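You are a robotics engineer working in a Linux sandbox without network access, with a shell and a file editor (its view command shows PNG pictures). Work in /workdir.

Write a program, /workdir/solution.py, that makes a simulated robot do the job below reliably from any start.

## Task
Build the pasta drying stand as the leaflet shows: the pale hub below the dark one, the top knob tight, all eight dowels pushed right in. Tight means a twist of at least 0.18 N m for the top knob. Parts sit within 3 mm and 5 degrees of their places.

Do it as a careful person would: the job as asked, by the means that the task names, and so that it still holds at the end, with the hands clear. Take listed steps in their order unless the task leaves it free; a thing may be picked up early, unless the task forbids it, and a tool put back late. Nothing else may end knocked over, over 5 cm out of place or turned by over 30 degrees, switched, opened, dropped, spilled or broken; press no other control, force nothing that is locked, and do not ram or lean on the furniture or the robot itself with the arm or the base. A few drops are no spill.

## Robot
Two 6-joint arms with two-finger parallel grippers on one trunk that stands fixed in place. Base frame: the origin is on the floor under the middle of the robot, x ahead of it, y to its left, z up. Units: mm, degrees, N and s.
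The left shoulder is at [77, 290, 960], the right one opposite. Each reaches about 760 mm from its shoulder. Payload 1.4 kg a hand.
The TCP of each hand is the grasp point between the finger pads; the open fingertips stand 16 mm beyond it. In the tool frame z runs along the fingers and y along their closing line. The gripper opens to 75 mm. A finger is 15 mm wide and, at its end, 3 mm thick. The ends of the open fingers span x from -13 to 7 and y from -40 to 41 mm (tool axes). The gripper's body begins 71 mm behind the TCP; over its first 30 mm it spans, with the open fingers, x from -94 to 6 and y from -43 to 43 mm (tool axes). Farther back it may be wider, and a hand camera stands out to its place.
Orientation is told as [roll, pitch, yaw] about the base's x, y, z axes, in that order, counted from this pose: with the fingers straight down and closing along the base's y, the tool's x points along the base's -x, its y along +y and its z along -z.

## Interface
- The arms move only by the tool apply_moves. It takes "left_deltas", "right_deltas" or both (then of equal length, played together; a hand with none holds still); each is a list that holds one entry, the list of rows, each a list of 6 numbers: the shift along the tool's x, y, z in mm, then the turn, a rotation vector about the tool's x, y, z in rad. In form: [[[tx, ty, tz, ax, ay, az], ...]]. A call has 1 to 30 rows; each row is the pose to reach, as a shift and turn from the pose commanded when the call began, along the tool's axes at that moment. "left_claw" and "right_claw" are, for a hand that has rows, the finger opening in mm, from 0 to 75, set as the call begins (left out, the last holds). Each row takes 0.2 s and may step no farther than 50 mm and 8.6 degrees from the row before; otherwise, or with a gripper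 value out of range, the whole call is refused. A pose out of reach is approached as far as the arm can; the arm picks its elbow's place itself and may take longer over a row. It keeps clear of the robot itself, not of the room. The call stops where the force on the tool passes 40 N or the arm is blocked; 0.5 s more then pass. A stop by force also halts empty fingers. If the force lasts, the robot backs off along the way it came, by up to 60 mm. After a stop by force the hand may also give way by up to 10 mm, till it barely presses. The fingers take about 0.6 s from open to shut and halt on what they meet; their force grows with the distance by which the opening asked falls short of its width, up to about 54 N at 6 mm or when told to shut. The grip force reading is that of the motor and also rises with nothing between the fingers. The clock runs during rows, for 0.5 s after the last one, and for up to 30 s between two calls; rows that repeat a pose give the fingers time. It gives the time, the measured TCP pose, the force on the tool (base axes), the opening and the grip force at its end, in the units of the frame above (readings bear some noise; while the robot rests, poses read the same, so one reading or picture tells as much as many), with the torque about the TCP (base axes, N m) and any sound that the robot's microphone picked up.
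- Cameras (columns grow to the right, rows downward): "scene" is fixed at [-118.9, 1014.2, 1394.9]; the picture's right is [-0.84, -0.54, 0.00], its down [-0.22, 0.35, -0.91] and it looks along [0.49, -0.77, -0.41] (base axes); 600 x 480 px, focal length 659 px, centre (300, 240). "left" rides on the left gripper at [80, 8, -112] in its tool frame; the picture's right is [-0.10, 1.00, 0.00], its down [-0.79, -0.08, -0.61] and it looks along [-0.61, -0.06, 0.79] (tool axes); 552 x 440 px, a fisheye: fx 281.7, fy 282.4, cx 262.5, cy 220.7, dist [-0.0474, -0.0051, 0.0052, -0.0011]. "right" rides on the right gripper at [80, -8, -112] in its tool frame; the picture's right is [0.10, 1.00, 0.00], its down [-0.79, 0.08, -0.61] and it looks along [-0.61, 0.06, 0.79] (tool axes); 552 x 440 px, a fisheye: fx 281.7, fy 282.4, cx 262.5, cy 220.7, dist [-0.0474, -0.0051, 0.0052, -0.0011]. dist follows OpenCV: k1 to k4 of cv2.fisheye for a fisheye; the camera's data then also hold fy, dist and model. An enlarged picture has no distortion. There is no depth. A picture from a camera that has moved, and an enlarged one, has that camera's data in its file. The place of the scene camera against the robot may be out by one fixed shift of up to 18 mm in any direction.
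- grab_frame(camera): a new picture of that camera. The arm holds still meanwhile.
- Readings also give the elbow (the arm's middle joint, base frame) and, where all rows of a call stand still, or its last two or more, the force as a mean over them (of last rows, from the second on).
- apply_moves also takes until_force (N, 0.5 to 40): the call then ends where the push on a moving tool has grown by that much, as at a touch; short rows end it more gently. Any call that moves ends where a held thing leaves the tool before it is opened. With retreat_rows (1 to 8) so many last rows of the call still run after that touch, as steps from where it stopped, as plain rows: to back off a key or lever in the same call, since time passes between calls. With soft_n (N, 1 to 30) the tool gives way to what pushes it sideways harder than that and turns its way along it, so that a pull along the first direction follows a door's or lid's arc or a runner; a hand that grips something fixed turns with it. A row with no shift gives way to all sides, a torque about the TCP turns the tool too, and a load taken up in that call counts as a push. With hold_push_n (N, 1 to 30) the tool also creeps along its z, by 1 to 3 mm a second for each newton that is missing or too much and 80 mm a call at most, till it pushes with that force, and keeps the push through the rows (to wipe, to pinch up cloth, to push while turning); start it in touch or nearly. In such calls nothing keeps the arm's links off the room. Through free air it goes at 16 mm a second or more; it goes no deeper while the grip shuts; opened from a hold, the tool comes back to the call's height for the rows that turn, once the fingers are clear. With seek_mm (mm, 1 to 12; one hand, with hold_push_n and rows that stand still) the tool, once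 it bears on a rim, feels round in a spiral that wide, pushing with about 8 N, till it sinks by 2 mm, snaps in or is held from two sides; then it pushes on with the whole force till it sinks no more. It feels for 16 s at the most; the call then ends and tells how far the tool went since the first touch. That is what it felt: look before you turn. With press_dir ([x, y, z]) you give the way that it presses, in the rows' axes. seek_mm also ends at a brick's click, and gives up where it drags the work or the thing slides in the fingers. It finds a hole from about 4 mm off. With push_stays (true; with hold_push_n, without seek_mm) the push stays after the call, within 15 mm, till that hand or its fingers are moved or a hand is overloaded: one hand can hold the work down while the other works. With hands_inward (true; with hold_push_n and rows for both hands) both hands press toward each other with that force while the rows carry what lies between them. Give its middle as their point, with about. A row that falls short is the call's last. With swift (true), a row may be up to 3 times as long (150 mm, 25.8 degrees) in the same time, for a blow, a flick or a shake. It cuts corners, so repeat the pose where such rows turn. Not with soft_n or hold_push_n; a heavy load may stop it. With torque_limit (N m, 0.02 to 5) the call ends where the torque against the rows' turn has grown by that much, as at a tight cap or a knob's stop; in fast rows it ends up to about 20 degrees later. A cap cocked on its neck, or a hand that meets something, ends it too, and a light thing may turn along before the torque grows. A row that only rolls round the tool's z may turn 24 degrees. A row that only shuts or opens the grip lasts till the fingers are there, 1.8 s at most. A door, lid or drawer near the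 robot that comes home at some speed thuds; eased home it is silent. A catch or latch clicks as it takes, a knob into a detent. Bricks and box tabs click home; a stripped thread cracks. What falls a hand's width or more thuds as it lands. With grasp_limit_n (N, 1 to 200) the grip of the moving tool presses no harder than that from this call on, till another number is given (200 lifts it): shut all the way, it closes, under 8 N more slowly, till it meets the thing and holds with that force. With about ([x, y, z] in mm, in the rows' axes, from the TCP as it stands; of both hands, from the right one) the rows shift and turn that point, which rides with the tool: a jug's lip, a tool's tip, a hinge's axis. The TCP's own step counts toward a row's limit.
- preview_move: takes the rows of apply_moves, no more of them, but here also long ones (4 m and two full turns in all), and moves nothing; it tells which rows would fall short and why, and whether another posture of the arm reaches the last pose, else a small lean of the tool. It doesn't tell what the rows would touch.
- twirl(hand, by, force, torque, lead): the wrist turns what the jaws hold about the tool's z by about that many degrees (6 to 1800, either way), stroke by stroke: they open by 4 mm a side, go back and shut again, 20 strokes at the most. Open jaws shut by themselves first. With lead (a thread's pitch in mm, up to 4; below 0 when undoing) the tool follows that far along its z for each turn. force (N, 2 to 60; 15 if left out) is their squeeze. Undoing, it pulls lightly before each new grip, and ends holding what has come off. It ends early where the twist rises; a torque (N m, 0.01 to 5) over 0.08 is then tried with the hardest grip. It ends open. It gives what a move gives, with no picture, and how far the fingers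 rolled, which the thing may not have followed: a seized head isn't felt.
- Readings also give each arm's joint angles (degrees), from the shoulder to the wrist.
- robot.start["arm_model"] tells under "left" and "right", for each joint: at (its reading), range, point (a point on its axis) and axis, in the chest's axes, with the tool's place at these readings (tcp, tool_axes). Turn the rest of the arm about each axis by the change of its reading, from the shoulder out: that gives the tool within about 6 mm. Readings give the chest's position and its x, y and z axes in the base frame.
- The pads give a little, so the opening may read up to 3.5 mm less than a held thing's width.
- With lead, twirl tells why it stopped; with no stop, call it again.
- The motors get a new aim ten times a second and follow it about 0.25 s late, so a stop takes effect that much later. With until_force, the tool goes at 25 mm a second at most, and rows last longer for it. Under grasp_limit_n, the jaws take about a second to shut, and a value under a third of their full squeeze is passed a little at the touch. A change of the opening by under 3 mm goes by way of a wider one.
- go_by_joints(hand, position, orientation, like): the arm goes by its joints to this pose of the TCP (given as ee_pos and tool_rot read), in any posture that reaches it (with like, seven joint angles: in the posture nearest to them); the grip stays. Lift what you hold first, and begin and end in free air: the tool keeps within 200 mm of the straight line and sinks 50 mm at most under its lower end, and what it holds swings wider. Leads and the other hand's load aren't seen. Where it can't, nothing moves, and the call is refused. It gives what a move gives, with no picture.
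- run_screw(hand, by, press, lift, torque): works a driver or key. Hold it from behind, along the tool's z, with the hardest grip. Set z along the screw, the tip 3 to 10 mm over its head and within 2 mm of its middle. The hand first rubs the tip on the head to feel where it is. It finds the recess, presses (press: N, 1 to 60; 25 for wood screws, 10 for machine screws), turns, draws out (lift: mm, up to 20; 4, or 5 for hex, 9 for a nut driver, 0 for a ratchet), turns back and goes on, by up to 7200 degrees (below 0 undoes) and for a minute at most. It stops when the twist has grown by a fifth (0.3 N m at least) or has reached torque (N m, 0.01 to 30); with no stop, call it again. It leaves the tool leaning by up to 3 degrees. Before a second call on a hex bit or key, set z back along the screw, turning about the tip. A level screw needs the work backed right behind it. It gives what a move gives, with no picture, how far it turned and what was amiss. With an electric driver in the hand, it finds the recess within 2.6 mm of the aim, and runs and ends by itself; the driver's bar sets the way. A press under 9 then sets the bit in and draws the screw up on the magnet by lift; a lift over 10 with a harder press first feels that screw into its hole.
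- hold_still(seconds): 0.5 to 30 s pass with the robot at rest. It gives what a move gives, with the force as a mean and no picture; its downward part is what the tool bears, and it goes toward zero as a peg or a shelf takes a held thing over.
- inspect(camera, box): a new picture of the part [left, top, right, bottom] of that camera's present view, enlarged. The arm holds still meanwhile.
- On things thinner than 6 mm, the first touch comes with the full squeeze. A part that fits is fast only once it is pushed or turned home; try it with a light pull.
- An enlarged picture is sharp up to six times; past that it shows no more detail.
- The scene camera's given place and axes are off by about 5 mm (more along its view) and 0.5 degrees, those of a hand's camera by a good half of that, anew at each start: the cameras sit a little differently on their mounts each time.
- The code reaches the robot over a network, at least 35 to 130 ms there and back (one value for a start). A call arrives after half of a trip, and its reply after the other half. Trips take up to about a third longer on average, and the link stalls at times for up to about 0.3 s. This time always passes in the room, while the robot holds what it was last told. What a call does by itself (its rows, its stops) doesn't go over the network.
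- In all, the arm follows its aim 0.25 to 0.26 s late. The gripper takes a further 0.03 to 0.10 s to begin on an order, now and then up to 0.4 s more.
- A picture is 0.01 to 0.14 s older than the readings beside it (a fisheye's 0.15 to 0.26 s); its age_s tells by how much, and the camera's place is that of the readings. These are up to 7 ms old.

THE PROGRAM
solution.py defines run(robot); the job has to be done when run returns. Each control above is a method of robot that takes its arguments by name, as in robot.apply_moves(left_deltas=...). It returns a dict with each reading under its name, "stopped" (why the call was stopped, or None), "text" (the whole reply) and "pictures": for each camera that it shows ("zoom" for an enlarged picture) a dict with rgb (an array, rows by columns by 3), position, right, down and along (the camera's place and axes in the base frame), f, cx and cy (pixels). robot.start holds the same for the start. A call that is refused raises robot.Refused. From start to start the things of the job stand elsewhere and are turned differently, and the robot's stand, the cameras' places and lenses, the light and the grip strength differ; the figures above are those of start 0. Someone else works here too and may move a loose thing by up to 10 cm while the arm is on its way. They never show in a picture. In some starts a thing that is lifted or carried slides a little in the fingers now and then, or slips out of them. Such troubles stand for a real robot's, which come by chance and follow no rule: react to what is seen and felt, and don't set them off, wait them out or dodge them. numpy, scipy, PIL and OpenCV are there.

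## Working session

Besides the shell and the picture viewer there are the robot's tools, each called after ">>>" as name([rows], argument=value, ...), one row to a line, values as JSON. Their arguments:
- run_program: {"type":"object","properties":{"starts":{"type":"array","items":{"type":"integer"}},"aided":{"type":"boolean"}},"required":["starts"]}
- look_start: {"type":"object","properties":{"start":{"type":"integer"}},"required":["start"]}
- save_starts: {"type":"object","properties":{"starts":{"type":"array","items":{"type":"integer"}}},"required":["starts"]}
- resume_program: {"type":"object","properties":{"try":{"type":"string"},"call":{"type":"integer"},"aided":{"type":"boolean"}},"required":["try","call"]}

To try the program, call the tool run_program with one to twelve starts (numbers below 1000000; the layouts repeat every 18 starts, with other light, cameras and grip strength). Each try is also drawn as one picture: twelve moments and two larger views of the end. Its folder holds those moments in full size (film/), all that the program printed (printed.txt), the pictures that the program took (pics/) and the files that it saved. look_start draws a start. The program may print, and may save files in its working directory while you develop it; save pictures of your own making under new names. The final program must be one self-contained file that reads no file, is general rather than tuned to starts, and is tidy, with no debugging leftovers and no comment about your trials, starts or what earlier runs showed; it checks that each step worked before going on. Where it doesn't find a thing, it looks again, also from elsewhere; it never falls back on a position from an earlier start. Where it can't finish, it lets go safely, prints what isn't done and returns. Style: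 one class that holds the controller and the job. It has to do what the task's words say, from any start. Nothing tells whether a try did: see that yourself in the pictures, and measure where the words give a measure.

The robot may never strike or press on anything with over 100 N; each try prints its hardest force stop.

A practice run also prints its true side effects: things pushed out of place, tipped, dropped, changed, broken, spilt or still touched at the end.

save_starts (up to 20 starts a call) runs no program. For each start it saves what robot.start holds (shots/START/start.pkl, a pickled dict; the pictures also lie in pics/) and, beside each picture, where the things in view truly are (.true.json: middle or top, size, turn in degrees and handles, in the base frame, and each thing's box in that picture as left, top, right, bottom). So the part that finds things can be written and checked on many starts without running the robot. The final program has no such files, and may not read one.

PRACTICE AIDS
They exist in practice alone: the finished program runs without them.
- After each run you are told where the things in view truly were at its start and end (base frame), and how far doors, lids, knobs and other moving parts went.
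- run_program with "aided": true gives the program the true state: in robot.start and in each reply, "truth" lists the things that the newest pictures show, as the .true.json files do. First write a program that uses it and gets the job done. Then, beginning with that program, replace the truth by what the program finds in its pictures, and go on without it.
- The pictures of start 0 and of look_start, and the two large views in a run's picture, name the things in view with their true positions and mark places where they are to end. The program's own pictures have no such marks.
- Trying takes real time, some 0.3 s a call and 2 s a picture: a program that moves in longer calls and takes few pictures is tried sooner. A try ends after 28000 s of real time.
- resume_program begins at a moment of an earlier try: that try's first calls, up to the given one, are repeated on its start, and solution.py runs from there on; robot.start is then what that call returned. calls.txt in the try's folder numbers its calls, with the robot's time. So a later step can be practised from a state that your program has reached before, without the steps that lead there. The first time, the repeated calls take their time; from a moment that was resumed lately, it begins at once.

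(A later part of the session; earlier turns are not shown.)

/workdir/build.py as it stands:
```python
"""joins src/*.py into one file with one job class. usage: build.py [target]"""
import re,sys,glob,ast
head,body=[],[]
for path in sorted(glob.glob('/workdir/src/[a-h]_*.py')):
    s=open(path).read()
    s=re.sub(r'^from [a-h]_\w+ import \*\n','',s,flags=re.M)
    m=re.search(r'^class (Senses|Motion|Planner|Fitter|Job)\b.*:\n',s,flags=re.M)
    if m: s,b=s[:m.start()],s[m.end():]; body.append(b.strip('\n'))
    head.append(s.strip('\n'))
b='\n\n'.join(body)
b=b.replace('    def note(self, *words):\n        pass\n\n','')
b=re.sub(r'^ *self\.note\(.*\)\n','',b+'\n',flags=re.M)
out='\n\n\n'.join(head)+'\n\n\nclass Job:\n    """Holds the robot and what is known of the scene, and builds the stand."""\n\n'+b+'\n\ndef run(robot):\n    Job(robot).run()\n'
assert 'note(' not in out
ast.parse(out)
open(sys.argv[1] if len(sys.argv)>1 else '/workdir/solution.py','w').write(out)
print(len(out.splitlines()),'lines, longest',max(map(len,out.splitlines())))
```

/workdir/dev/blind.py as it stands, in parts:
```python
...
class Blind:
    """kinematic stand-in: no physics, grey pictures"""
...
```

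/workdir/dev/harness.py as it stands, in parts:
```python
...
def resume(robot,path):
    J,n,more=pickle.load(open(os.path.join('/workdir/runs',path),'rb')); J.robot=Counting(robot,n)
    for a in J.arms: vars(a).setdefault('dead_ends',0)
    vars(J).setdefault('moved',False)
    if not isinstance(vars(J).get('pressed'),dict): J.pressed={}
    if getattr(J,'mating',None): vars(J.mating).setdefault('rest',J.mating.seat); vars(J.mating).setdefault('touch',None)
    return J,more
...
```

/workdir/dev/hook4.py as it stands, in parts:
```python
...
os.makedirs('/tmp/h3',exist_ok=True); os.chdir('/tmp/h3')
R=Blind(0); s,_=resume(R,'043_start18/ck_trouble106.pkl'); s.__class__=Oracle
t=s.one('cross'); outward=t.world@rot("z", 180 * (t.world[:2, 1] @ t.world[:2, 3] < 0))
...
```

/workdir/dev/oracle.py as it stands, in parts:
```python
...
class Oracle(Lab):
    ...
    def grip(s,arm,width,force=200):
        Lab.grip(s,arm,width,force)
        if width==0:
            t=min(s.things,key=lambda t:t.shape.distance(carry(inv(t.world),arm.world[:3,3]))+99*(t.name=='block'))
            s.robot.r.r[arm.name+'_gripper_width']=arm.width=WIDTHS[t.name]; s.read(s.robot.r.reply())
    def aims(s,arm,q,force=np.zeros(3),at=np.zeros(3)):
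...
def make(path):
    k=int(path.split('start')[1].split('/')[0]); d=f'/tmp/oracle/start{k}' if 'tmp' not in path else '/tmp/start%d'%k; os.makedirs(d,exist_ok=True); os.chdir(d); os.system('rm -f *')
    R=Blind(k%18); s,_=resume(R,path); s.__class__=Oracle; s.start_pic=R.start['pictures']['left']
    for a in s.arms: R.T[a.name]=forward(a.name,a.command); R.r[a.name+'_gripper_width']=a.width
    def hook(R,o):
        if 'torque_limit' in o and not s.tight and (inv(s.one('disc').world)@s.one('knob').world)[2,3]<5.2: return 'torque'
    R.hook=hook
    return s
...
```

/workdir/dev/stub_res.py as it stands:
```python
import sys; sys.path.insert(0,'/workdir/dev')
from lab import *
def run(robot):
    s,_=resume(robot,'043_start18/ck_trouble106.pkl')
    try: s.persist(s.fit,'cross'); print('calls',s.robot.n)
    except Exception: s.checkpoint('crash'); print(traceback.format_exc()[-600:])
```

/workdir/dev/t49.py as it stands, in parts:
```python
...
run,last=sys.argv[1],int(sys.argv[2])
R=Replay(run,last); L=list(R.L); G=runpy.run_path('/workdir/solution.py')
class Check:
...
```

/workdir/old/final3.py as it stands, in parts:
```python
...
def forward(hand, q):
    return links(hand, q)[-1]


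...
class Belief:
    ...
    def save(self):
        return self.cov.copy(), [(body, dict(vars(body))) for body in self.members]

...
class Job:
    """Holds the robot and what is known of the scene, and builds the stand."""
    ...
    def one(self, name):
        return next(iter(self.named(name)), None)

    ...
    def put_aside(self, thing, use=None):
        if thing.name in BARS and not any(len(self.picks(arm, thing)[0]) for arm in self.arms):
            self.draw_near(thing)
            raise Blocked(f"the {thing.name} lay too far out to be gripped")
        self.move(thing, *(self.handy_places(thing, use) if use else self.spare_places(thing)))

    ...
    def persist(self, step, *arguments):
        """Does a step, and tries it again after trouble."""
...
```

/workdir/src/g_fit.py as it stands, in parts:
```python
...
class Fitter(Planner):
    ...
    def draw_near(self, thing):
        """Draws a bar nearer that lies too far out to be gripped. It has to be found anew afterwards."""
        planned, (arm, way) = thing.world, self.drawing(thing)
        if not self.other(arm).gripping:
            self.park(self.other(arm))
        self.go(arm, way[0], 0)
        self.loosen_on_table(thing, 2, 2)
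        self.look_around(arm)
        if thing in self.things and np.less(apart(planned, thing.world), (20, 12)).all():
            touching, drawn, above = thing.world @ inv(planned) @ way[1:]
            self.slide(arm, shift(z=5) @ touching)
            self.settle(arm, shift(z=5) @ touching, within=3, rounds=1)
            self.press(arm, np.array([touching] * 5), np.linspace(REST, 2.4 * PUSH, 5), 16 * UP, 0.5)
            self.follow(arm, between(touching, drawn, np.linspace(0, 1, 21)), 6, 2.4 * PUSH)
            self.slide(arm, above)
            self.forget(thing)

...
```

>>> resume_program(try="043_start18", call=106, aided=true)

```text
start 18: the program ran to its end; ended at 322 s after 109 calls; force stops 0; side effects: none; picture: runs/047_start18/film.png
truly, at the start (base frame, mm): drilled foot bar middle [567.0, 143.0, 755.0], turned -180.0 degrees; cross bar middle [686.0, -41.0, 755.0], turned -83.0 degrees; post middle [538.0, -225.0, 753.0], turned -91.0 degrees; lifting rod middle [718.0, -283.0, 818.0], turned -176.0 degrees; pale hub middle [396.0, -293.0, 754.0], turned -86.0 degrees; dowel middle [426.0, 359.0, 757.0], turned 165.0 degrees; dowel middle [467.0, 349.0, 757.0], turned 165.0 degrees; dowel middle [508.0, 338.0, 757.0], turned 165.0 degrees; dowel middle [548.0, 328.0, 757.0], turned 165.0 degrees; dark hub middle [485.0, -339.0, 754.0], turned -63.0 degrees; dowel middle [589.0, 317.0, 757.0], turned 165.0 degrees; dowel middle [630.0, 306.0, 757.0], turned 165.0 degrees; dowel middle [670.0, 296.0, 757.0], turned 165.0 degrees; dowel middle [711.0, 285.0, 757.0], turned 165.0 degrees; spacer middle [537.0, -162.0, 760.0], turned 55.0 degrees; cover disc middle [495.0, -442.0, 745.0], turned 15.0 degrees
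truly, at the end (base frame, mm): drilled foot bar middle [461.0, -27.0, 755.0], turned 165.0 degrees; cross bar middle [472.0, 179.0, 755.0], turned -180.0 degrees; post middle [479.0, -222.0, 753.0], turned -88.0 degrees; lifting rod middle [718.0, -283.0, 818.0], turned -176.0 degrees; pale hub middle [396.0, -293.0, 754.0], turned -86.0 degrees; dowel middle [426.0, 359.0, 757.0], turned 165.0 degrees; dowel middle [467.0, 349.0, 757.0], turned 165.0 degrees; dowel middle [508.0, 338.0, 757.0], turned 165.0 degrees; dowel middle [548.0, 328.0, 757.0], turned 165.0 degrees; dark hub middle [485.0, -339.0, 754.0], turned -63.0 degrees; dowel middle [589.0, 317.0, 757.0], turned 165.0 degrees; dowel middle [630.0, 306.0, 757.0], turned 165.0 degrees; dowel middle [670.0, 296.0, 757.0], turned 165.0 degrees; dowel middle [711.0, 285.0, 757.0], turned 165.0 degrees; spacer middle [537.0, -162.0, 760.0], turned 55.0 degrees; cover disc middle [495.0, -442.0, 745.0], turned 15.0 degrees
cross at [734. -97.] -84.0
Trouble: the cross lay too far out to be gripped
cross at [733. -97.] -85.0
Trouble: the cross lay too far out to be gripped
cross at [730. -98.] -86.0
Trouble: the cross lay too far out to be gripped
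cross at [729. -98.] -86.0
Trouble: the cross lay too far out to be gripped
cross at [ 719. -100.] -92.0
Trouble: the cross lay too far out to be gripped
cross at [ 694. -103.] 71.0
calls 215
```

```bash
cd /workdir && cp old/final3.py solution.py; grep -B6 "CHECKPOINT trouble" runs/047_start18/log.txt | cut -c1-110; grep "plan\|aside\|pick\|DONE" runs/047_start18/log.txt | cut -c1-120
```

```text
109 160.1 wide r:blo98 r:pos88 r:cro98
110 161.9 play r 5  F [-2.  0.  0.] w 0.0 at [ 742.9 -169.   787.6] 
111 163.0 play r 3  F [ 4.  0. -1.] w 0.0 at [ 743.6 -169.2  786. ] 
112 164.6 play r 5  F [-8.  0.  6.] w 0.0 at [ 740.4 -170.2  779.1] 
113 168.2 play r 15  F [ 0. -0.  6.] w 0.0 at [ 714.8 -174.4  780.1] 
114 169.9 play r 6  F [ 4.  0. -2.] w 0.0 at [ 716.6 -173.2  827.8] 
114 169.9 CHECKPOINT trouble114
--
124 185.6 wide r:blo95 r:pos89 r:cro98
125 187.5 play r 5  F [-10.  -2.   1.] w 0.0 at [ 742.1 -169.5  789.2] 
126 188.7 play r 3  F [ 4.  2. -1.] w 0.0 at [ 744.3 -170.5  791.3] 
127 190.3 play r 5  F [-3. -0.  6.] w 0.0 at [ 738.3 -172.2  779.1] 
128 193.9 play r 14  F [-2. -0.  6.] w 0.0 at [ 713.5 -175.   779.6] 
129 195.7 play r 6  F [-3. -0. -1.] w 0.0 at [ 713.3 -174.2  824.2] 
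129 195.7 CHECKPOINT trouble129
--
139 210.9 wide r:blo96 r:pos92 r:cro99
140 212.7 play r 5  F [-3. -1.  1.] w 0.1 at [ 738.  -170.6  789.6] 
141 213.8 play r 3  F [-2. -0.  1.] w 0.1 at [ 740.2 -171.9  792.5] 
142 215.4 play r 5  F [-1.  0.  7.] w 0.1 at [ 735.5 -173.1  778.8] 
143 218.6 play r 13  F [ 3. -0.  5.] w 0.1 at [ 708.9 -174.8  779.5] 
144 220.5 play r 6  F [ 5.  0. -3.] w 0.1 at [ 708.8 -176.2  825.8] 
144 220.5 CHECKPOINT trouble144
--
155 236.0 wide r:blo97 r:pos92 r:cro99
156 237.8 play r 5  F [-2.  1. -0.] w 0.0 at [ 736.2 -170.5  790.8] 
157 239.0 play r 3  F [ 1. -0. -0.] w 0.0 at [ 736.3 -171.8  790.4] 
158 240.6 play r 5  F [-6. -1.  5.] w 0.0 at [ 730.7 -173.2  778.8] 
159 243.7 play r 13  F [ 5. -0.  6.] w 0.0 at [ 708.  -174.1  779.4] 
160 245.5 play r 6  F [ 1.  0. -2.] w 0.0 at [ 709.6 -175.3  826.3] 
160 245.5 CHECKPOINT trouble160
--
170 261.5 wide r:dis56 r:dar72 r:blo98 r:pos75 r:cro99
171 263.3 play r 5  F [3. 2. 0.] w 0.1 at [ 756.4 -176.8  783.4] 
172 264.6 play r 3  F [-2. -1.  0.] w 0.1 at [ 754.2 -178.3  775.7] 
173 266.4 play r 5  F [-2. -0.  8.] w 0.1 at [ 749.7 -178.1  767.6] 
174 272.1 play r 26  F [5. 1. 4.] w 0.1 at [ 694.4 -179.8  770. ] 
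175 273.9 play r 6  F [-2. -2.  0.] w 0.1 at [ 692.4 -178.8  812.8] 
175 273.9 CHECKPOINT trouble175
114 169.9 TROUBLE the cross lay too far out to be gripped Blocked < step put_aside
129 195.7 TROUBLE the cross lay too far out to be gripped Blocked < step put_aside
144 220.5 TROUBLE the cross lay too far out to be gripped Blocked < step put_aside
160 245.5 TROUBLE the cross lay too far out to be gripped Blocked < step put_aside
175 273.9 TROUBLE the cross lay too far out to be gripped Blocked < step put_aside
183 283.1 put aside cross
195 299.6 pick error cross [ 0.04 -0.89 -1.56  0.72  0.75 -0.17]
215 321.2 DONE step cpu 18 12:48
```

```bash
cd /workdir && cp old/final3.py old/final3_6N.py && cp -r src old/src11 && sed -i 's/2\.4 \* PUSH/4 * PUSH/' src/g_fit.py && python3 build.py && python3 dev/lint.py solution.py 120; cp solution.py old/final3.py; diff old/final3.py old/final3_6N.py; sed "s/s.persist(s.fit,'cross');/s.persist(s.fit,'cross'); s.persist(s.fit,'post');/" dev/stub_res.py > solution.py
```

```text
2555 lines, longest 120
unused []
0 long
1950,1951c1950,1951
<             self.press(arm, np.array([touching] * 5), np.linspace(REST, 4 * PUSH, 5), 16 * UP, 0.5)
<             self.follow(arm, between(touching, drawn, np.linspace(0, 1, 21)), 6, 4 * PUSH)
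---
>             self.press(arm, np.array([touching] * 5), np.linspace(REST, 2.4 * PUSH, 5), 16 * UP, 0.5)
>             self.follow(arm, between(touching, drawn, np.linspace(0, 1, 21)), 6, 2.4 * PUSH)
```

>>> resume_program(try="043_start18", call=106, aided=true)

```text
start 18: the program ran to its end; ended at 339 s after 120 calls; force stops 0; side effects: none; picture: runs/048_start18/film.png
truly, at the start (base frame, mm): drilled foot bar middle [567.0, 143.0, 755.0], turned -180.0 degrees; cross bar middle [686.0, -41.0, 755.0], turned -83.0 degrees; post middle [538.0, -225.0, 753.0], turned -91.0 degrees; lifting rod middle [718.0, -283.0, 818.0], turned -176.0 degrees; pale hub middle [396.0, -293.0, 754.0], turned -86.0 degrees; dowel middle [426.0, 359.0, 757.0], turned 165.0 degrees; dowel middle [467.0, 349.0, 757.0], turned 165.0 degrees; dowel middle [508.0, 338.0, 757.0], turned 165.0 degrees; dowel middle [548.0, 328.0, 757.0], turned 165.0 degrees; dark hub middle [485.0, -339.0, 754.0], turned -63.0 degrees; dowel middle [589.0, 317.0, 757.0], turned 165.0 degrees; dowel middle [630.0, 306.0, 757.0], turned 165.0 degrees; dowel middle [670.0, 296.0, 757.0], turned 165.0 degrees; dowel middle [711.0, 285.0, 757.0], turned 165.0 degrees; spacer middle [537.0, -162.0, 760.0], turned 55.0 degrees; cover disc middle [495.0, -442.0, 745.0], turned 15.0 degrees
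truly, at the end (base frame, mm): drilled foot bar middle [461.0, -27.0, 755.0], turned 165.0 degrees; cross bar middle [707.0, -98.0, 755.0], turned -95.0 degrees; post middle [521.0, -224.0, 753.0], turned -91.0 degrees; lifting rod middle [718.0, -283.0, 818.0], turned -176.0 degrees; pale hub middle [396.0, -293.0, 754.0], turned -86.0 degrees; dowel middle [426.0, 359.0, 757.0], turned 165.0 degrees; dowel middle [467.0, 349.0, 757.0], turned 165.0 degrees; dowel middle [508.0, 338.0, 757.0], turned 165.0 degrees; dowel middle [548.0, 328.0, 757.0], turned 165.0 degrees; dark hub middle [485.0, -339.0, 754.0], turned -63.0 degrees; dowel middle [589.0, 317.0, 757.0], turned 165.0 degrees; dowel middle [630.0, 306.0, 757.0], turned 165.0 degrees; dowel middle [670.0, 296.0, 757.0], turned 165.0 degrees; dowel middle [711.0, 285.0, 757.0], turned 165.0 degrees; spacer middle [537.0, -162.0, 760.0], turned 55.0 degrees; cover disc middle [495.0, -442.0, 745.0], turned 15.0 degrees
Trouble: stopped in row 5 (right hand): the arm was blocked (hand on something outside); the commanded pose is now the measured one
Trouble: stopped in row 5 (right hand): the arm was blocked (hand on something outside); the commanded pose is now the measured one
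Trouble: stopped in row 5 (right hand): the arm was blocked (hand on something outside); the commanded pose is now the measured one
Trouble: stopped in row 5 (right hand): the arm was blocked (hand on something outside); the commanded pose is now the measured one
Trouble: stopped in row 5 (right hand): the arm was blocked (hand on something outside); the commanded pose is now the measured one
Trouble: stopped in row 5 (right hand): the arm was blocked (hand on something outside); the commanded pose is now the measured one
Trouble: stopped in row 5 (right hand): the arm was blocked (hand on something outside); the commanded pose is now the measured one
Trouble: stopped in row 5 (right hand): the arm was blocked (hand on something outside); the commanded pose is now the measured one
Trouble: stopped in row 5 (right hand): the arm was blocked (hand on something outside); the commanded pose is now the measured one
Trouble: stopped in row 14 (right hand): the arm was blocked (hand on something outside); the commanded pose is now the measured one
Trouble: stopped in row 5 (right hand): the arm was blocked (hand on something outside); the commanded pose is now the measured one
Trouble: stopped in row 5 (right hand): the arm was blocked (hand on something outside); the commanded pose is now the measured one
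Traceback (most recent call last):
  File "solution.py", line 5, in run
    try: s.persist(s.fit,'cross'); s.persist(s.fit,'post'); print('calls',s.robot.n)
         ~~~~~~~~~^^^^^^^^^^^^^^^
  File "/workdir/src/h_job.py", line 363, in persist
    raise GiveUp(reason)
d_sense.GiveUp: stopped in row 5 (right hand): the arm was blocked (hand on something outside); the commanded pose is now the measured one
```

```bash
cd /workdir && cp old/final3.py solution.py; grep -B3 "CHECKPOINT trouble" runs/048_start18/log.txt | cut -c1-110; grep "plan\|aside\|pick\|DONE\|identify cross\|TROUBLE" runs/048_start18/log.txt | cut -c1-120
```

```text
110 162.2 play r 5  F [-4.  0.  1.] w 0.0 at [ 747.7 -168.7  797.4] 
111 163.4 play r 3  F [4. 0. 1.] w 0.0 at [ 745.5 -169.8  788.6] 
112 165.5 play r 5  F [-3. -0.  0.] w 0.0 at [ 745.2 -169.6  786.3] in row 5 (right hand): the arm was blocked
112 165.5 CHECKPOINT trouble112
--
120 175.3 play r 5  F [-7. -2.  2.] w 0.0 at [ 744.9 -171.4  794.1]  | stops so far: 1
121 176.5 play r 3  F [ 0. -0. -0.] w 0.0 at [ 745.  -170.7  791.2]  | stops so far: 1
122 178.6 play r 5  F [-2. -0.  1.] w 0.0 at [ 743.9 -171.1  787. ] in row 5 (right hand): the arm was blocked
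122 178.6 CHECKPOINT trouble122
--
130 188.2 play r 5  F [ 2.  1. -0.] w 0.1 at [ 742.4 -167.4  795.5]  | stops so far: 2
131 189.6 play r 3  F [-8. -1.  1.] w 0.1 at [ 740.6 -169.9  788. ]  | stops so far: 2
132 191.6 play r 5  F [-1.  0. -1.] w 0.1 at [ 742.1 -168.   787.4] in row 5 (right hand): the arm was blocked
132 191.6 CHECKPOINT trouble132
--
140 201.6 play r 5  F [-7. -4.  2.] w 0.0 at [730.7 -50.2 794.4]  | stops so far: 3
141 202.7 play r 3  F [ 1.  0. -1.] w 0.0 at [730.5 -50.7 791.8]  | stops so far: 3
142 204.8 play r 5  F [-3. -2.  0.] w 0.0 at [728.5 -50.5 786.8] in row 5 (right hand): the arm was blocked (h
142 204.8 CHECKPOINT trouble142
--
150 215.7 play r 5  F [-3.  0.  0.] w 0.0 at [ 736.9 -168.6  794.3]  | stops so far: 4
151 216.9 play r 3  F [ 3.  0. -2.] w 0.0 at [ 733.4 -168.1  784.7]  | stops so far: 4
152 219.0 play r 5  F [-1. -0. -1.] w 0.0 at [ 735.  -168.4  786.7] in row 5 (right hand): the arm was blocked
152 219.0 CHECKPOINT trouble152
--
160 229.0 play r 5  F [2. 1. 0.] w 0.2 at [ 735.  -171.3  793.4]  | stops so far: 5
161 230.2 play r 3  F [-1.  0.  0.] w 0.2 at [ 733.9 -171.6  788.1]  | stops so far: 5
162 232.3 play r 5  F [-0.  0. -0.] w 0.2 at [ 734.9 -171.6  787.9] in row 5 (right hand): the arm was blocked
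162 232.3 CHECKPOINT trouble162
--
170 243.3 play r 5  F [-1. -0.  0.] w 0.1 at [ 734.1 -171.3  795.3]  | stops so far: 6
171 244.5 play r 3  F [-2. -1.  0.] w 0.1 at [ 731.9 -171.5  785.6]  | stops so far: 6
172 246.6 play r 5  F [-2. -0.  1.] w 0.1 at [ 732.2 -171.3  786.7] in row 5 (right hand): the arm was blocked
172 246.6 CHECKPOINT trouble172
--
180 261.6 play r 5  F [-4. -1.  0.] w 0.0 at [ 727.3 -171.2  794.7]  | stops so far: 7
181 262.8 play r 3  F [-1. -1. -1.] w 0.0 at [ 725.5 -171.9  787.9]  | stops so far: 7
182 264.9 play r 5  F [-1. -0.  1.] w 0.0 at [ 726.2 -171.8  785.7] in row 5 (right hand): the arm was blocked
182 264.9 CHECKPOINT trouble182
--
189 278.0 wide r:blo85 r:pos96 r:cro99
190 279.9 play r 5  F [-3. -0.  2.] w 0.2 at [ 724.5 -171.1  789.4]  | stops so far: 8
191 281.9 play r 5  F [ 0. -0.  2.] w 0.2 at [ 725.  -170.9  787. ] in row 5 (right hand): the arm was blocked
191 281.9 CHECKPOINT trouble191
--
201 299.1 play r 3  F [-4. -1.  1.] w 0.0 at [ 727.7 -171.2  792.5]  | stops so far: 9
202 300.6 play r 5  F [-4. -0. 13.] w 0.0 at [ 719.6 -173.   777.7]  | stops so far: 9
203 304.5 play r 14  F [-1.  0.  0.] w 0.0 at [ 706.4 -173.6  788.1] in row 14 (right hand): the arm was block
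203 304.5 CHECKPOINT trouble203
--
214 322.7 play r 5  F [-3.  0.  1.] w 0.0 at [ 757.9 -168.4  778.4]  | stops so far: 10
215 323.9 play r 3  F [-1.  1.  1.] w 0.0 at [ 758.8 -170.1  778.3]  | stops so far: 10
216 326.0 play r 5  F [-3. -0.  0.] w 0.0 at [ 755.8 -171.   767.7] in row 5 (right hand): the arm was blocked
216 326.0 CHECKPOINT trouble216
--
224 335.8 play r 5  F [ 1.  0. -1.] w 0.0 at [ 740.5 -147.6  782.1]  | stops so far: 11
225 337.0 play r 3  F [ 0.  0. -1.] w 0.0 at [ 740.2 -148.4  781.4]  | stops so far: 11
226 339.1 play r 5  F [-2. -0.  0.] w 0.0 at [ 738.1 -148.7  775.6] in row 5 (right hand): the arm was blocked
226 339.1 CHECKPOINT trouble226
106 153.2 plan cross None inf
112 165.5 TROUBLE stopped in row 5 (right hand): the arm was blocked (hand on something outside); the commanded pose is 
115 169.3 plan cross None inf
122 178.6 TROUBLE stopped in row 5 (right hand): the arm was blocked (hand on something outside); the commanded pose is 
125 182.1 plan cross None inf
132 191.6 TROUBLE stopped in row 5 (right hand): the arm was blocked (hand on something outside); the commanded pose is 
135 195.2 plan cross None inf
142 204.8 TROUBLE stopped in row 5 (right hand): the arm was blocked (hand on something outside); the commanded pose is 
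145 208.5 plan cross None inf
152 219.0 TROUBLE stopped in row 5 (right hand): the arm was blocked (hand on something outside); the commanded pose is 
155 222.5 plan cross None inf
162 232.3 TROUBLE stopped in row 5 (right hand): the arm was blocked (hand on something outside); the commanded pose is 
165 236.0 plan cross None inf
172 246.6 TROUBLE stopped in row 5 (right hand): the arm was blocked (hand on something outside); the commanded pose is 
175 250.2 plan cross None inf
182 264.9 TROUBLE stopped in row 5 (right hand): the arm was blocked (hand on something outside); the commanded pose is 
185 268.4 plan cross None inf
191 281.9 TROUBLE stopped in row 5 (right hand): the arm was blocked (hand on something outside); the commanded pose is 
194 285.5 plan cross None inf
203 304.5 TROUBLE stopped in row 14 (right hand): the arm was blocked (hand on something outside); the commanded pose is
206 308.1 plan cross None inf
216 326.0 TROUBLE stopped in row 5 (right hand): the arm was blocked (hand on something outside); the commanded pose is 
219 329.7 plan cross None inf
226 339.1 TROUBLE stopped in row 5 (right hand): the arm was blocked (hand on something outside); the commanded pose is 
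```

```bash
cd /workdir && sed -i 's/, 4 \* PUSH/, 2.4 * PUSH/' src/g_fit.py && python3 build.py && cmp solution.py old/final3_6N.py && cp solution.py old/final3.py && echo restored; diff old/final2.py old/final3.py; cat > solution.py <<'E'
import importlib.util
spec=importlib.util.spec_from_file_location('built','/workdir/old/final3.py'); m=importlib.util.module_from_spec(spec); spec.loader.exec_module(m)
def run(robot):
    s=m.Job(robot)
    try:
        s.persist(s.first_look); s.persist(s.lay_foot)
        for n in ('cross','post'): s.persist(s.fit,n); print('fitted',n)
    except m.GiveUp as e: print('giving up',e)
E
```

```text
2555 lines, longest 120
restored
932c932
<                   (-30, -25, *range(-20, 21, 10), 25, 30), 0.41)
---
>                   range(-20, 21, 10), 0.41)
1915a1916,1954
>     def drawing(self, thing):
>         """An arm, and the poses by which its shut fingers draw one end of a bar toward the robot.
> 
>         They hook behind its far edge if they reach that far, and bear on its top if not."""
>         outward = thing.world @ rot("z", 180 * (thing.world[:2, 1] @ thing.world[:2, 3] < 0))
>         place, hook, skew, tilt, roll = grid((-105, -75, -45, 45, 75, 105), (0, 1), range(-45, 46, 15),
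>                                              range(30, 66, 5), (-90, 0, 90))
>         tools = shift(place, 12 + 18 * hook, 15) @ pointing(90 + skew, tilt) @ shift(-4 - 2 * hook, 0, 20 * hook - 16)
>         strokes = shift(0, np.outer(30 + 32 * hook, [0, 0, -1, -1]), HOVER * np.array([1, 0, 0, 1]))
>         ways = outward @ strokes @ (tools @ rot("z", roll))[:, None]
>         swung = outward @ shift(place, -30 - 32 * hook) @ rot("z", -place * (1 + hook) / 10) @ shift(-place)
>         cost = np.abs(skew) / 30 + np.abs(np.abs(place) - 75) / 50 + tilt / 5 - 3 * hook
>         cost += (self.room(thing.shape, swung, self.loose_things(thing.name)) < 5).sum(0)
>         cost[self.room(thing.shape, swung, self.standing_things()).min(0) < 0] = np.inf
>         cost += np.random.default_rng(self.tries).uniform(0, self.tries / 2, len(cost))
>         costs = np.array([cost + self.rate(arm, ways, 0, (thing, self.other(arm)), 8)
>                           + self.rate(arm, shift(z=5) @ ways[:, :2], 0, (self.other(arm),)) / 10 for arm in self.arms])
>         if costs.min() == np.inf:
>             raise Blocked(f"the {thing.name} is out of reach")
>         side, index = np.unravel_index(costs.argmin(), costs.shape)
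>         return self.arms[side], ways[index]
> 
>     def draw_near(self, thing):
>         """Draws a bar nearer that lies too far out to be gripped. It has to be found anew afterwards."""
>         planned, (arm, way) = thing.world, self.drawing(thing)
>         if not self.other(arm).gripping:
>             self.park(self.other(arm))
>         self.go(arm, way[0], 0)
>         self.loosen_on_table(thing, 2, 2)
>         self.look_around(arm)
>         if thing in self.things and np.less(apart(planned, thing.world), (20, 12)).all():
>             touching, drawn, above = thing.world @ inv(planned) @ way[1:]
>             self.slide(arm, shift(z=5) @ touching)
>             self.settle(arm, shift(z=5) @ touching, within=3, rounds=1)
>             self.press(arm, np.array([touching] * 5), np.linspace(REST, 2.4 * PUSH, 5), 16 * UP, 0.5)
>             self.follow(arm, between(touching, drawn, np.linspace(0, 1, 21)), 6, 2.4 * PUSH)
>             self.slide(arm, above)
>             self.forget(thing)
> 
1916a1956,1958
>         if thing.name in BARS and not any(len(self.picks(arm, thing)[0]) for arm in self.arms):
>             self.draw_near(thing)
>             raise Blocked(f"the {thing.name} lay too far out to be gripped")
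```

>>> run_program(starts=[18,72], aided=true)

```text
start 18: the program ran to its end; ended at 298 s after 238 calls; force stops 0; side effects: none; picture: runs/049_start18/film.png
truly, at the start (base frame, mm): drilled foot bar middle [567.0, 143.0, 755.0], turned -180.0 degrees; cross bar middle [686.0, -41.0, 755.0], turned -83.0 degrees; post middle [538.0, -225.0, 753.0], turned -91.0 degrees; lifting rod middle [718.0, -283.0, 818.0], turned -176.0 degrees; pale hub middle [396.0, -293.0, 754.0], turned -86.0 degrees; dowel middle [426.0, 359.0, 757.0], turned 165.0 degrees; dowel middle [467.0, 349.0, 757.0], turned 165.0 degrees; dowel middle [508.0, 338.0, 757.0], turned 165.0 degrees; dowel middle [548.0, 328.0, 757.0], turned 165.0 degrees; dark hub middle [485.0, -339.0, 754.0], turned -63.0 degrees; dowel middle [589.0, 317.0, 757.0], turned 165.0 degrees; dowel middle [630.0, 306.0, 757.0], turned 165.0 degrees; dowel middle [670.0, 296.0, 757.0], turned 165.0 degrees; dowel middle [711.0, 285.0, 757.0], turned 165.0 degrees; spacer middle [537.0, -162.0, 760.0], turned 55.0 degrees; cover disc middle [495.0, -442.0, 745.0], turned 15.0 degrees
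truly, at the end (base frame, mm): drilled foot bar middle [459.0, -35.0, 755.0], turned 161.0 degrees; cross bar middle [459.0, -35.0, 755.0], turned 71.0 degrees; post middle [459.0, -35.0, 894.0], turned -109.0 degrees; lifting rod middle [718.0, -283.0, 818.0], turned -176.0 degrees; pale hub middle [396.0, -293.0, 754.0], turned -86.0 degrees; dowel middle [426.0, 359.0, 757.0], turned 165.0 degrees; dowel middle [467.0, 349.0, 757.0], turned 165.0 degrees; dowel middle [508.0, 338.0, 757.0], turned 165.0 degrees; dowel middle [548.0, 328.0, 757.0], turned 165.0 degrees; dark hub middle [485.0, -339.0, 754.0], turned -63.0 degrees; dowel middle [589.0, 317.0, 757.0], turned 165.0 degrees; dowel middle [630.0, 306.0, 757.0], turned 165.0 degrees; dowel middle [670.0, 296.0, 757.0], turned 165.0 degrees; dowel middle [711.0, 285.0, 757.0], turned 165.0 degrees; spacer middle [537.0, -162.0, 760.0], turned 55.0 degrees; cover disc middle [495.0, -442.0, 745.0], turned 15.0 degrees
fitted cross
fitted post

start 72: the program ran to its end; ended at 294 s after 237 calls; force stops 0; side effects: none; picture: runs/049_start72/film.png
truly, at the start (base frame, mm): drilled foot bar middle [567.0, 143.0, 755.0], turned -180.0 degrees; cross bar middle [686.0, -41.0, 755.0], turned -83.0 degrees; post middle [538.0, -225.0, 753.0], turned -91.0 degrees; lifting rod middle [718.0, -283.0, 818.0], turned -176.0 degrees; pale hub middle [396.0, -293.0, 754.0], turned -86.0 degrees; dowel middle [426.0, 359.0, 757.0], turned 165.0 degrees; dowel middle [467.0, 349.0, 757.0], turned 165.0 degrees; dowel middle [508.0, 338.0, 757.0], turned 165.0 degrees; dowel middle [548.0, 328.0, 757.0], turned 165.0 degrees; dark hub middle [485.0, -339.0, 754.0], turned -63.0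 degrees; dowel middle [589.0, 317.0, 757.0], turned 165.0 degrees; dowel middle [630.0, 306.0, 757.0], turned 165.0 degrees; dowel middle [670.0, 296.0, 757.0], turned 165.0 degrees; dowel middle [711.0, 285.0, 757.0], turned 165.0 degrees; spacer middle [537.0, -162.0, 760.0], turned 55.0 degrees; cover disc middle [495.0, -442.0, 745.0], turned 15.0 degrees
truly, at the end (base frame, mm): drilled foot bar middle [431.0, -20.0, 755.0], turned 165.0 degrees; cross bar middle [432.0, -20.0, 755.0], turned 75.0 degrees; post middle [432.0, -20.0, 894.0], turned -15.0 degrees; lifting rod middle [718.0, -283.0, 818.0], turned -176.0 degrees; pale hub middle [396.0, -293.0, 754.0], turned -86.0 degrees; dowel middle [426.0, 359.0, 757.0], turned 165.0 degrees; dowel middle [467.0, 349.0, 757.0], turned 165.0 degrees; dowel middle [508.0, 338.0, 757.0], turned 165.0 degrees; dowel middle [548.0, 328.0, 757.0], turned 165.0 degrees; dark hub middle [485.0, -339.0, 754.0], turned -63.0 degrees; dowel middle [589.0, 317.0, 757.0], turned 165.0 degrees; dowel middle [630.0, 306.0, 757.0], turned 165.0 degrees; dowel middle [670.0, 296.0, 757.0], turned 165.0 degrees; dowel middle [711.0, 285.0, 757.0], turned 165.0 degrees; spacer middle [537.0, -162.0, 760.0], turned 55.0 degrees; cover disc middle [495.0, -442.0, 745.0], turned 15.0 degrees
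fitted cross
fitted post
```

```bash
cd /workdir && cp old/final3.py solution.py
```

```text
(no output)
```

```bash
cd /workdir && cmp solution.py old/final3.py && python3 -m py_compile solution.py && python3 dev/lint.py solution.py 120; grep -n "open(\|pickle\|truth\|/workdir\|^import\|^from" solution.py
cd dev; cat > hook6.py <<'E'
from oracle import *
import importlib.util, os
spec=importlib.util.spec_from_file_location('built','/workdir/solution.py'); m=importlib.util.module_from_spec(spec); spec.loader.exec_module(m)
os.makedirs('/tmp/h6',exist_ok=True); os.chdir('/tmp/h6')
R=Blind(0); s,_=resume(R,'043_start18/ck_trouble106.pkl'); s.__class__=Oracle; s.start_pic=R.start['pictures']['left']
for a in s.arms: R.T[a.name]=forward(a.name,a.command); R.r[a.name+'_gripper_width']=a.width
Oracle.drawing,Oracle.draw_near=m.Job.drawing,m.Job.draw_near
t=s.one('cross')
try: m.Job.put_aside(s,t)
except m.Blocked as e: print('built drag ran:',e,'| forgotten',t not in s.things,'| calls',s.robot.n)
E
python3 hook6.py | tail -2; printf '%s\n' 54 7 12 8 | timeout 330 xargs -P 2 -n1 python3 stress.py 2>&1 | cut -c1-220; cd ..; python3 - <<'E'
from PIL import Image
W=Image.new('RGB',(1040,400))
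for i,k in enumerate((18,72)): W.paste(Image.open(f'runs/049_start{k}/film.png').convert('RGB').crop((60,600,580,1000)),(520*i,0))
W.save('dev/ends49.png')
E
```

```text
unused []
0 long
5:import itertools
6:from collections import namedtuple
8:import cv2
9:import numpy as np
10:from scipy.linalg import block_diag
11:from scipy.optimize import least_squares
12:from scipy.sparse.csgraph import dijkstra
13:from scipy.spatial import ConvexHull
14:from scipy.spatial.distance import cdist
15:from scipy.spatial.transform import Rotation
built drag ran: the cross lay too far out to be gripped | forgotten True | calls 113
== 54 L0 ok  calls 1223 cpu 74 j3 (np.float64(40.2), 180) aside ['cross'] soft 0  10.975421627188426 [460. -30. 165.] 
== 7 L7 ok  calls 1214 cpu 94 j3 (np.float64(48.3), 86) aside ['cross'] soft 0  3.963746560981215 [ 370. 15. -135.] 
== 12 L12 ok  calls 1218 cpu 85 j3 (np.float64(43.3), 673) aside ['post'] soft 0  8.674708939033195 [400. -45. 135.] 
== 8 L8 ok disc->[ 487. -452.] calls 1222 cpu 85 j3 (np.float64(49.3), 573) aside ['cross'] soft 0  6.015478511866088 [400. 0. 135.] 
```

View /workdir/dev/ends49.png

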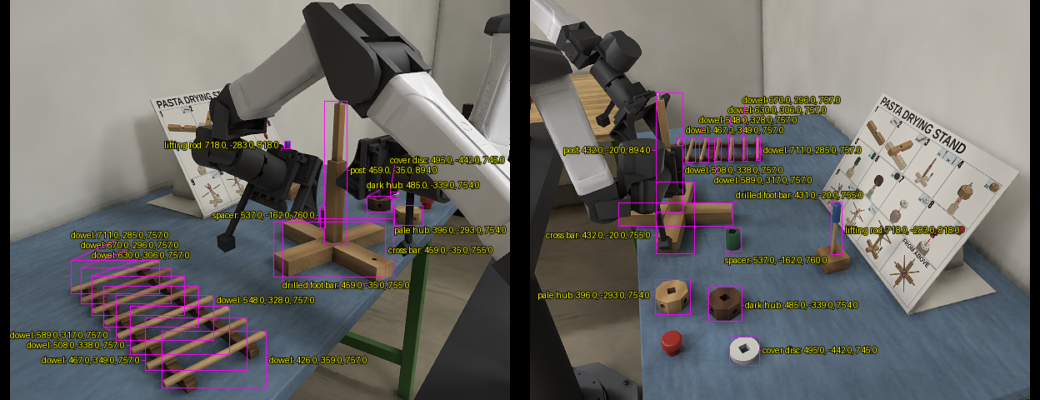

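```bash
cd /workdir && cmp solution.py old/final3.py && head -4 solution.py && tail -3 solution.py
```

```text
"""Builds the pasta drying stand of the leaflet with two arms and their hand cameras.

Units are mm, degrees and N. Poses are 4 x 4 matrices; most helpers also take stacks of them.
"""

def run(robot):
    Job(robot).run()
```

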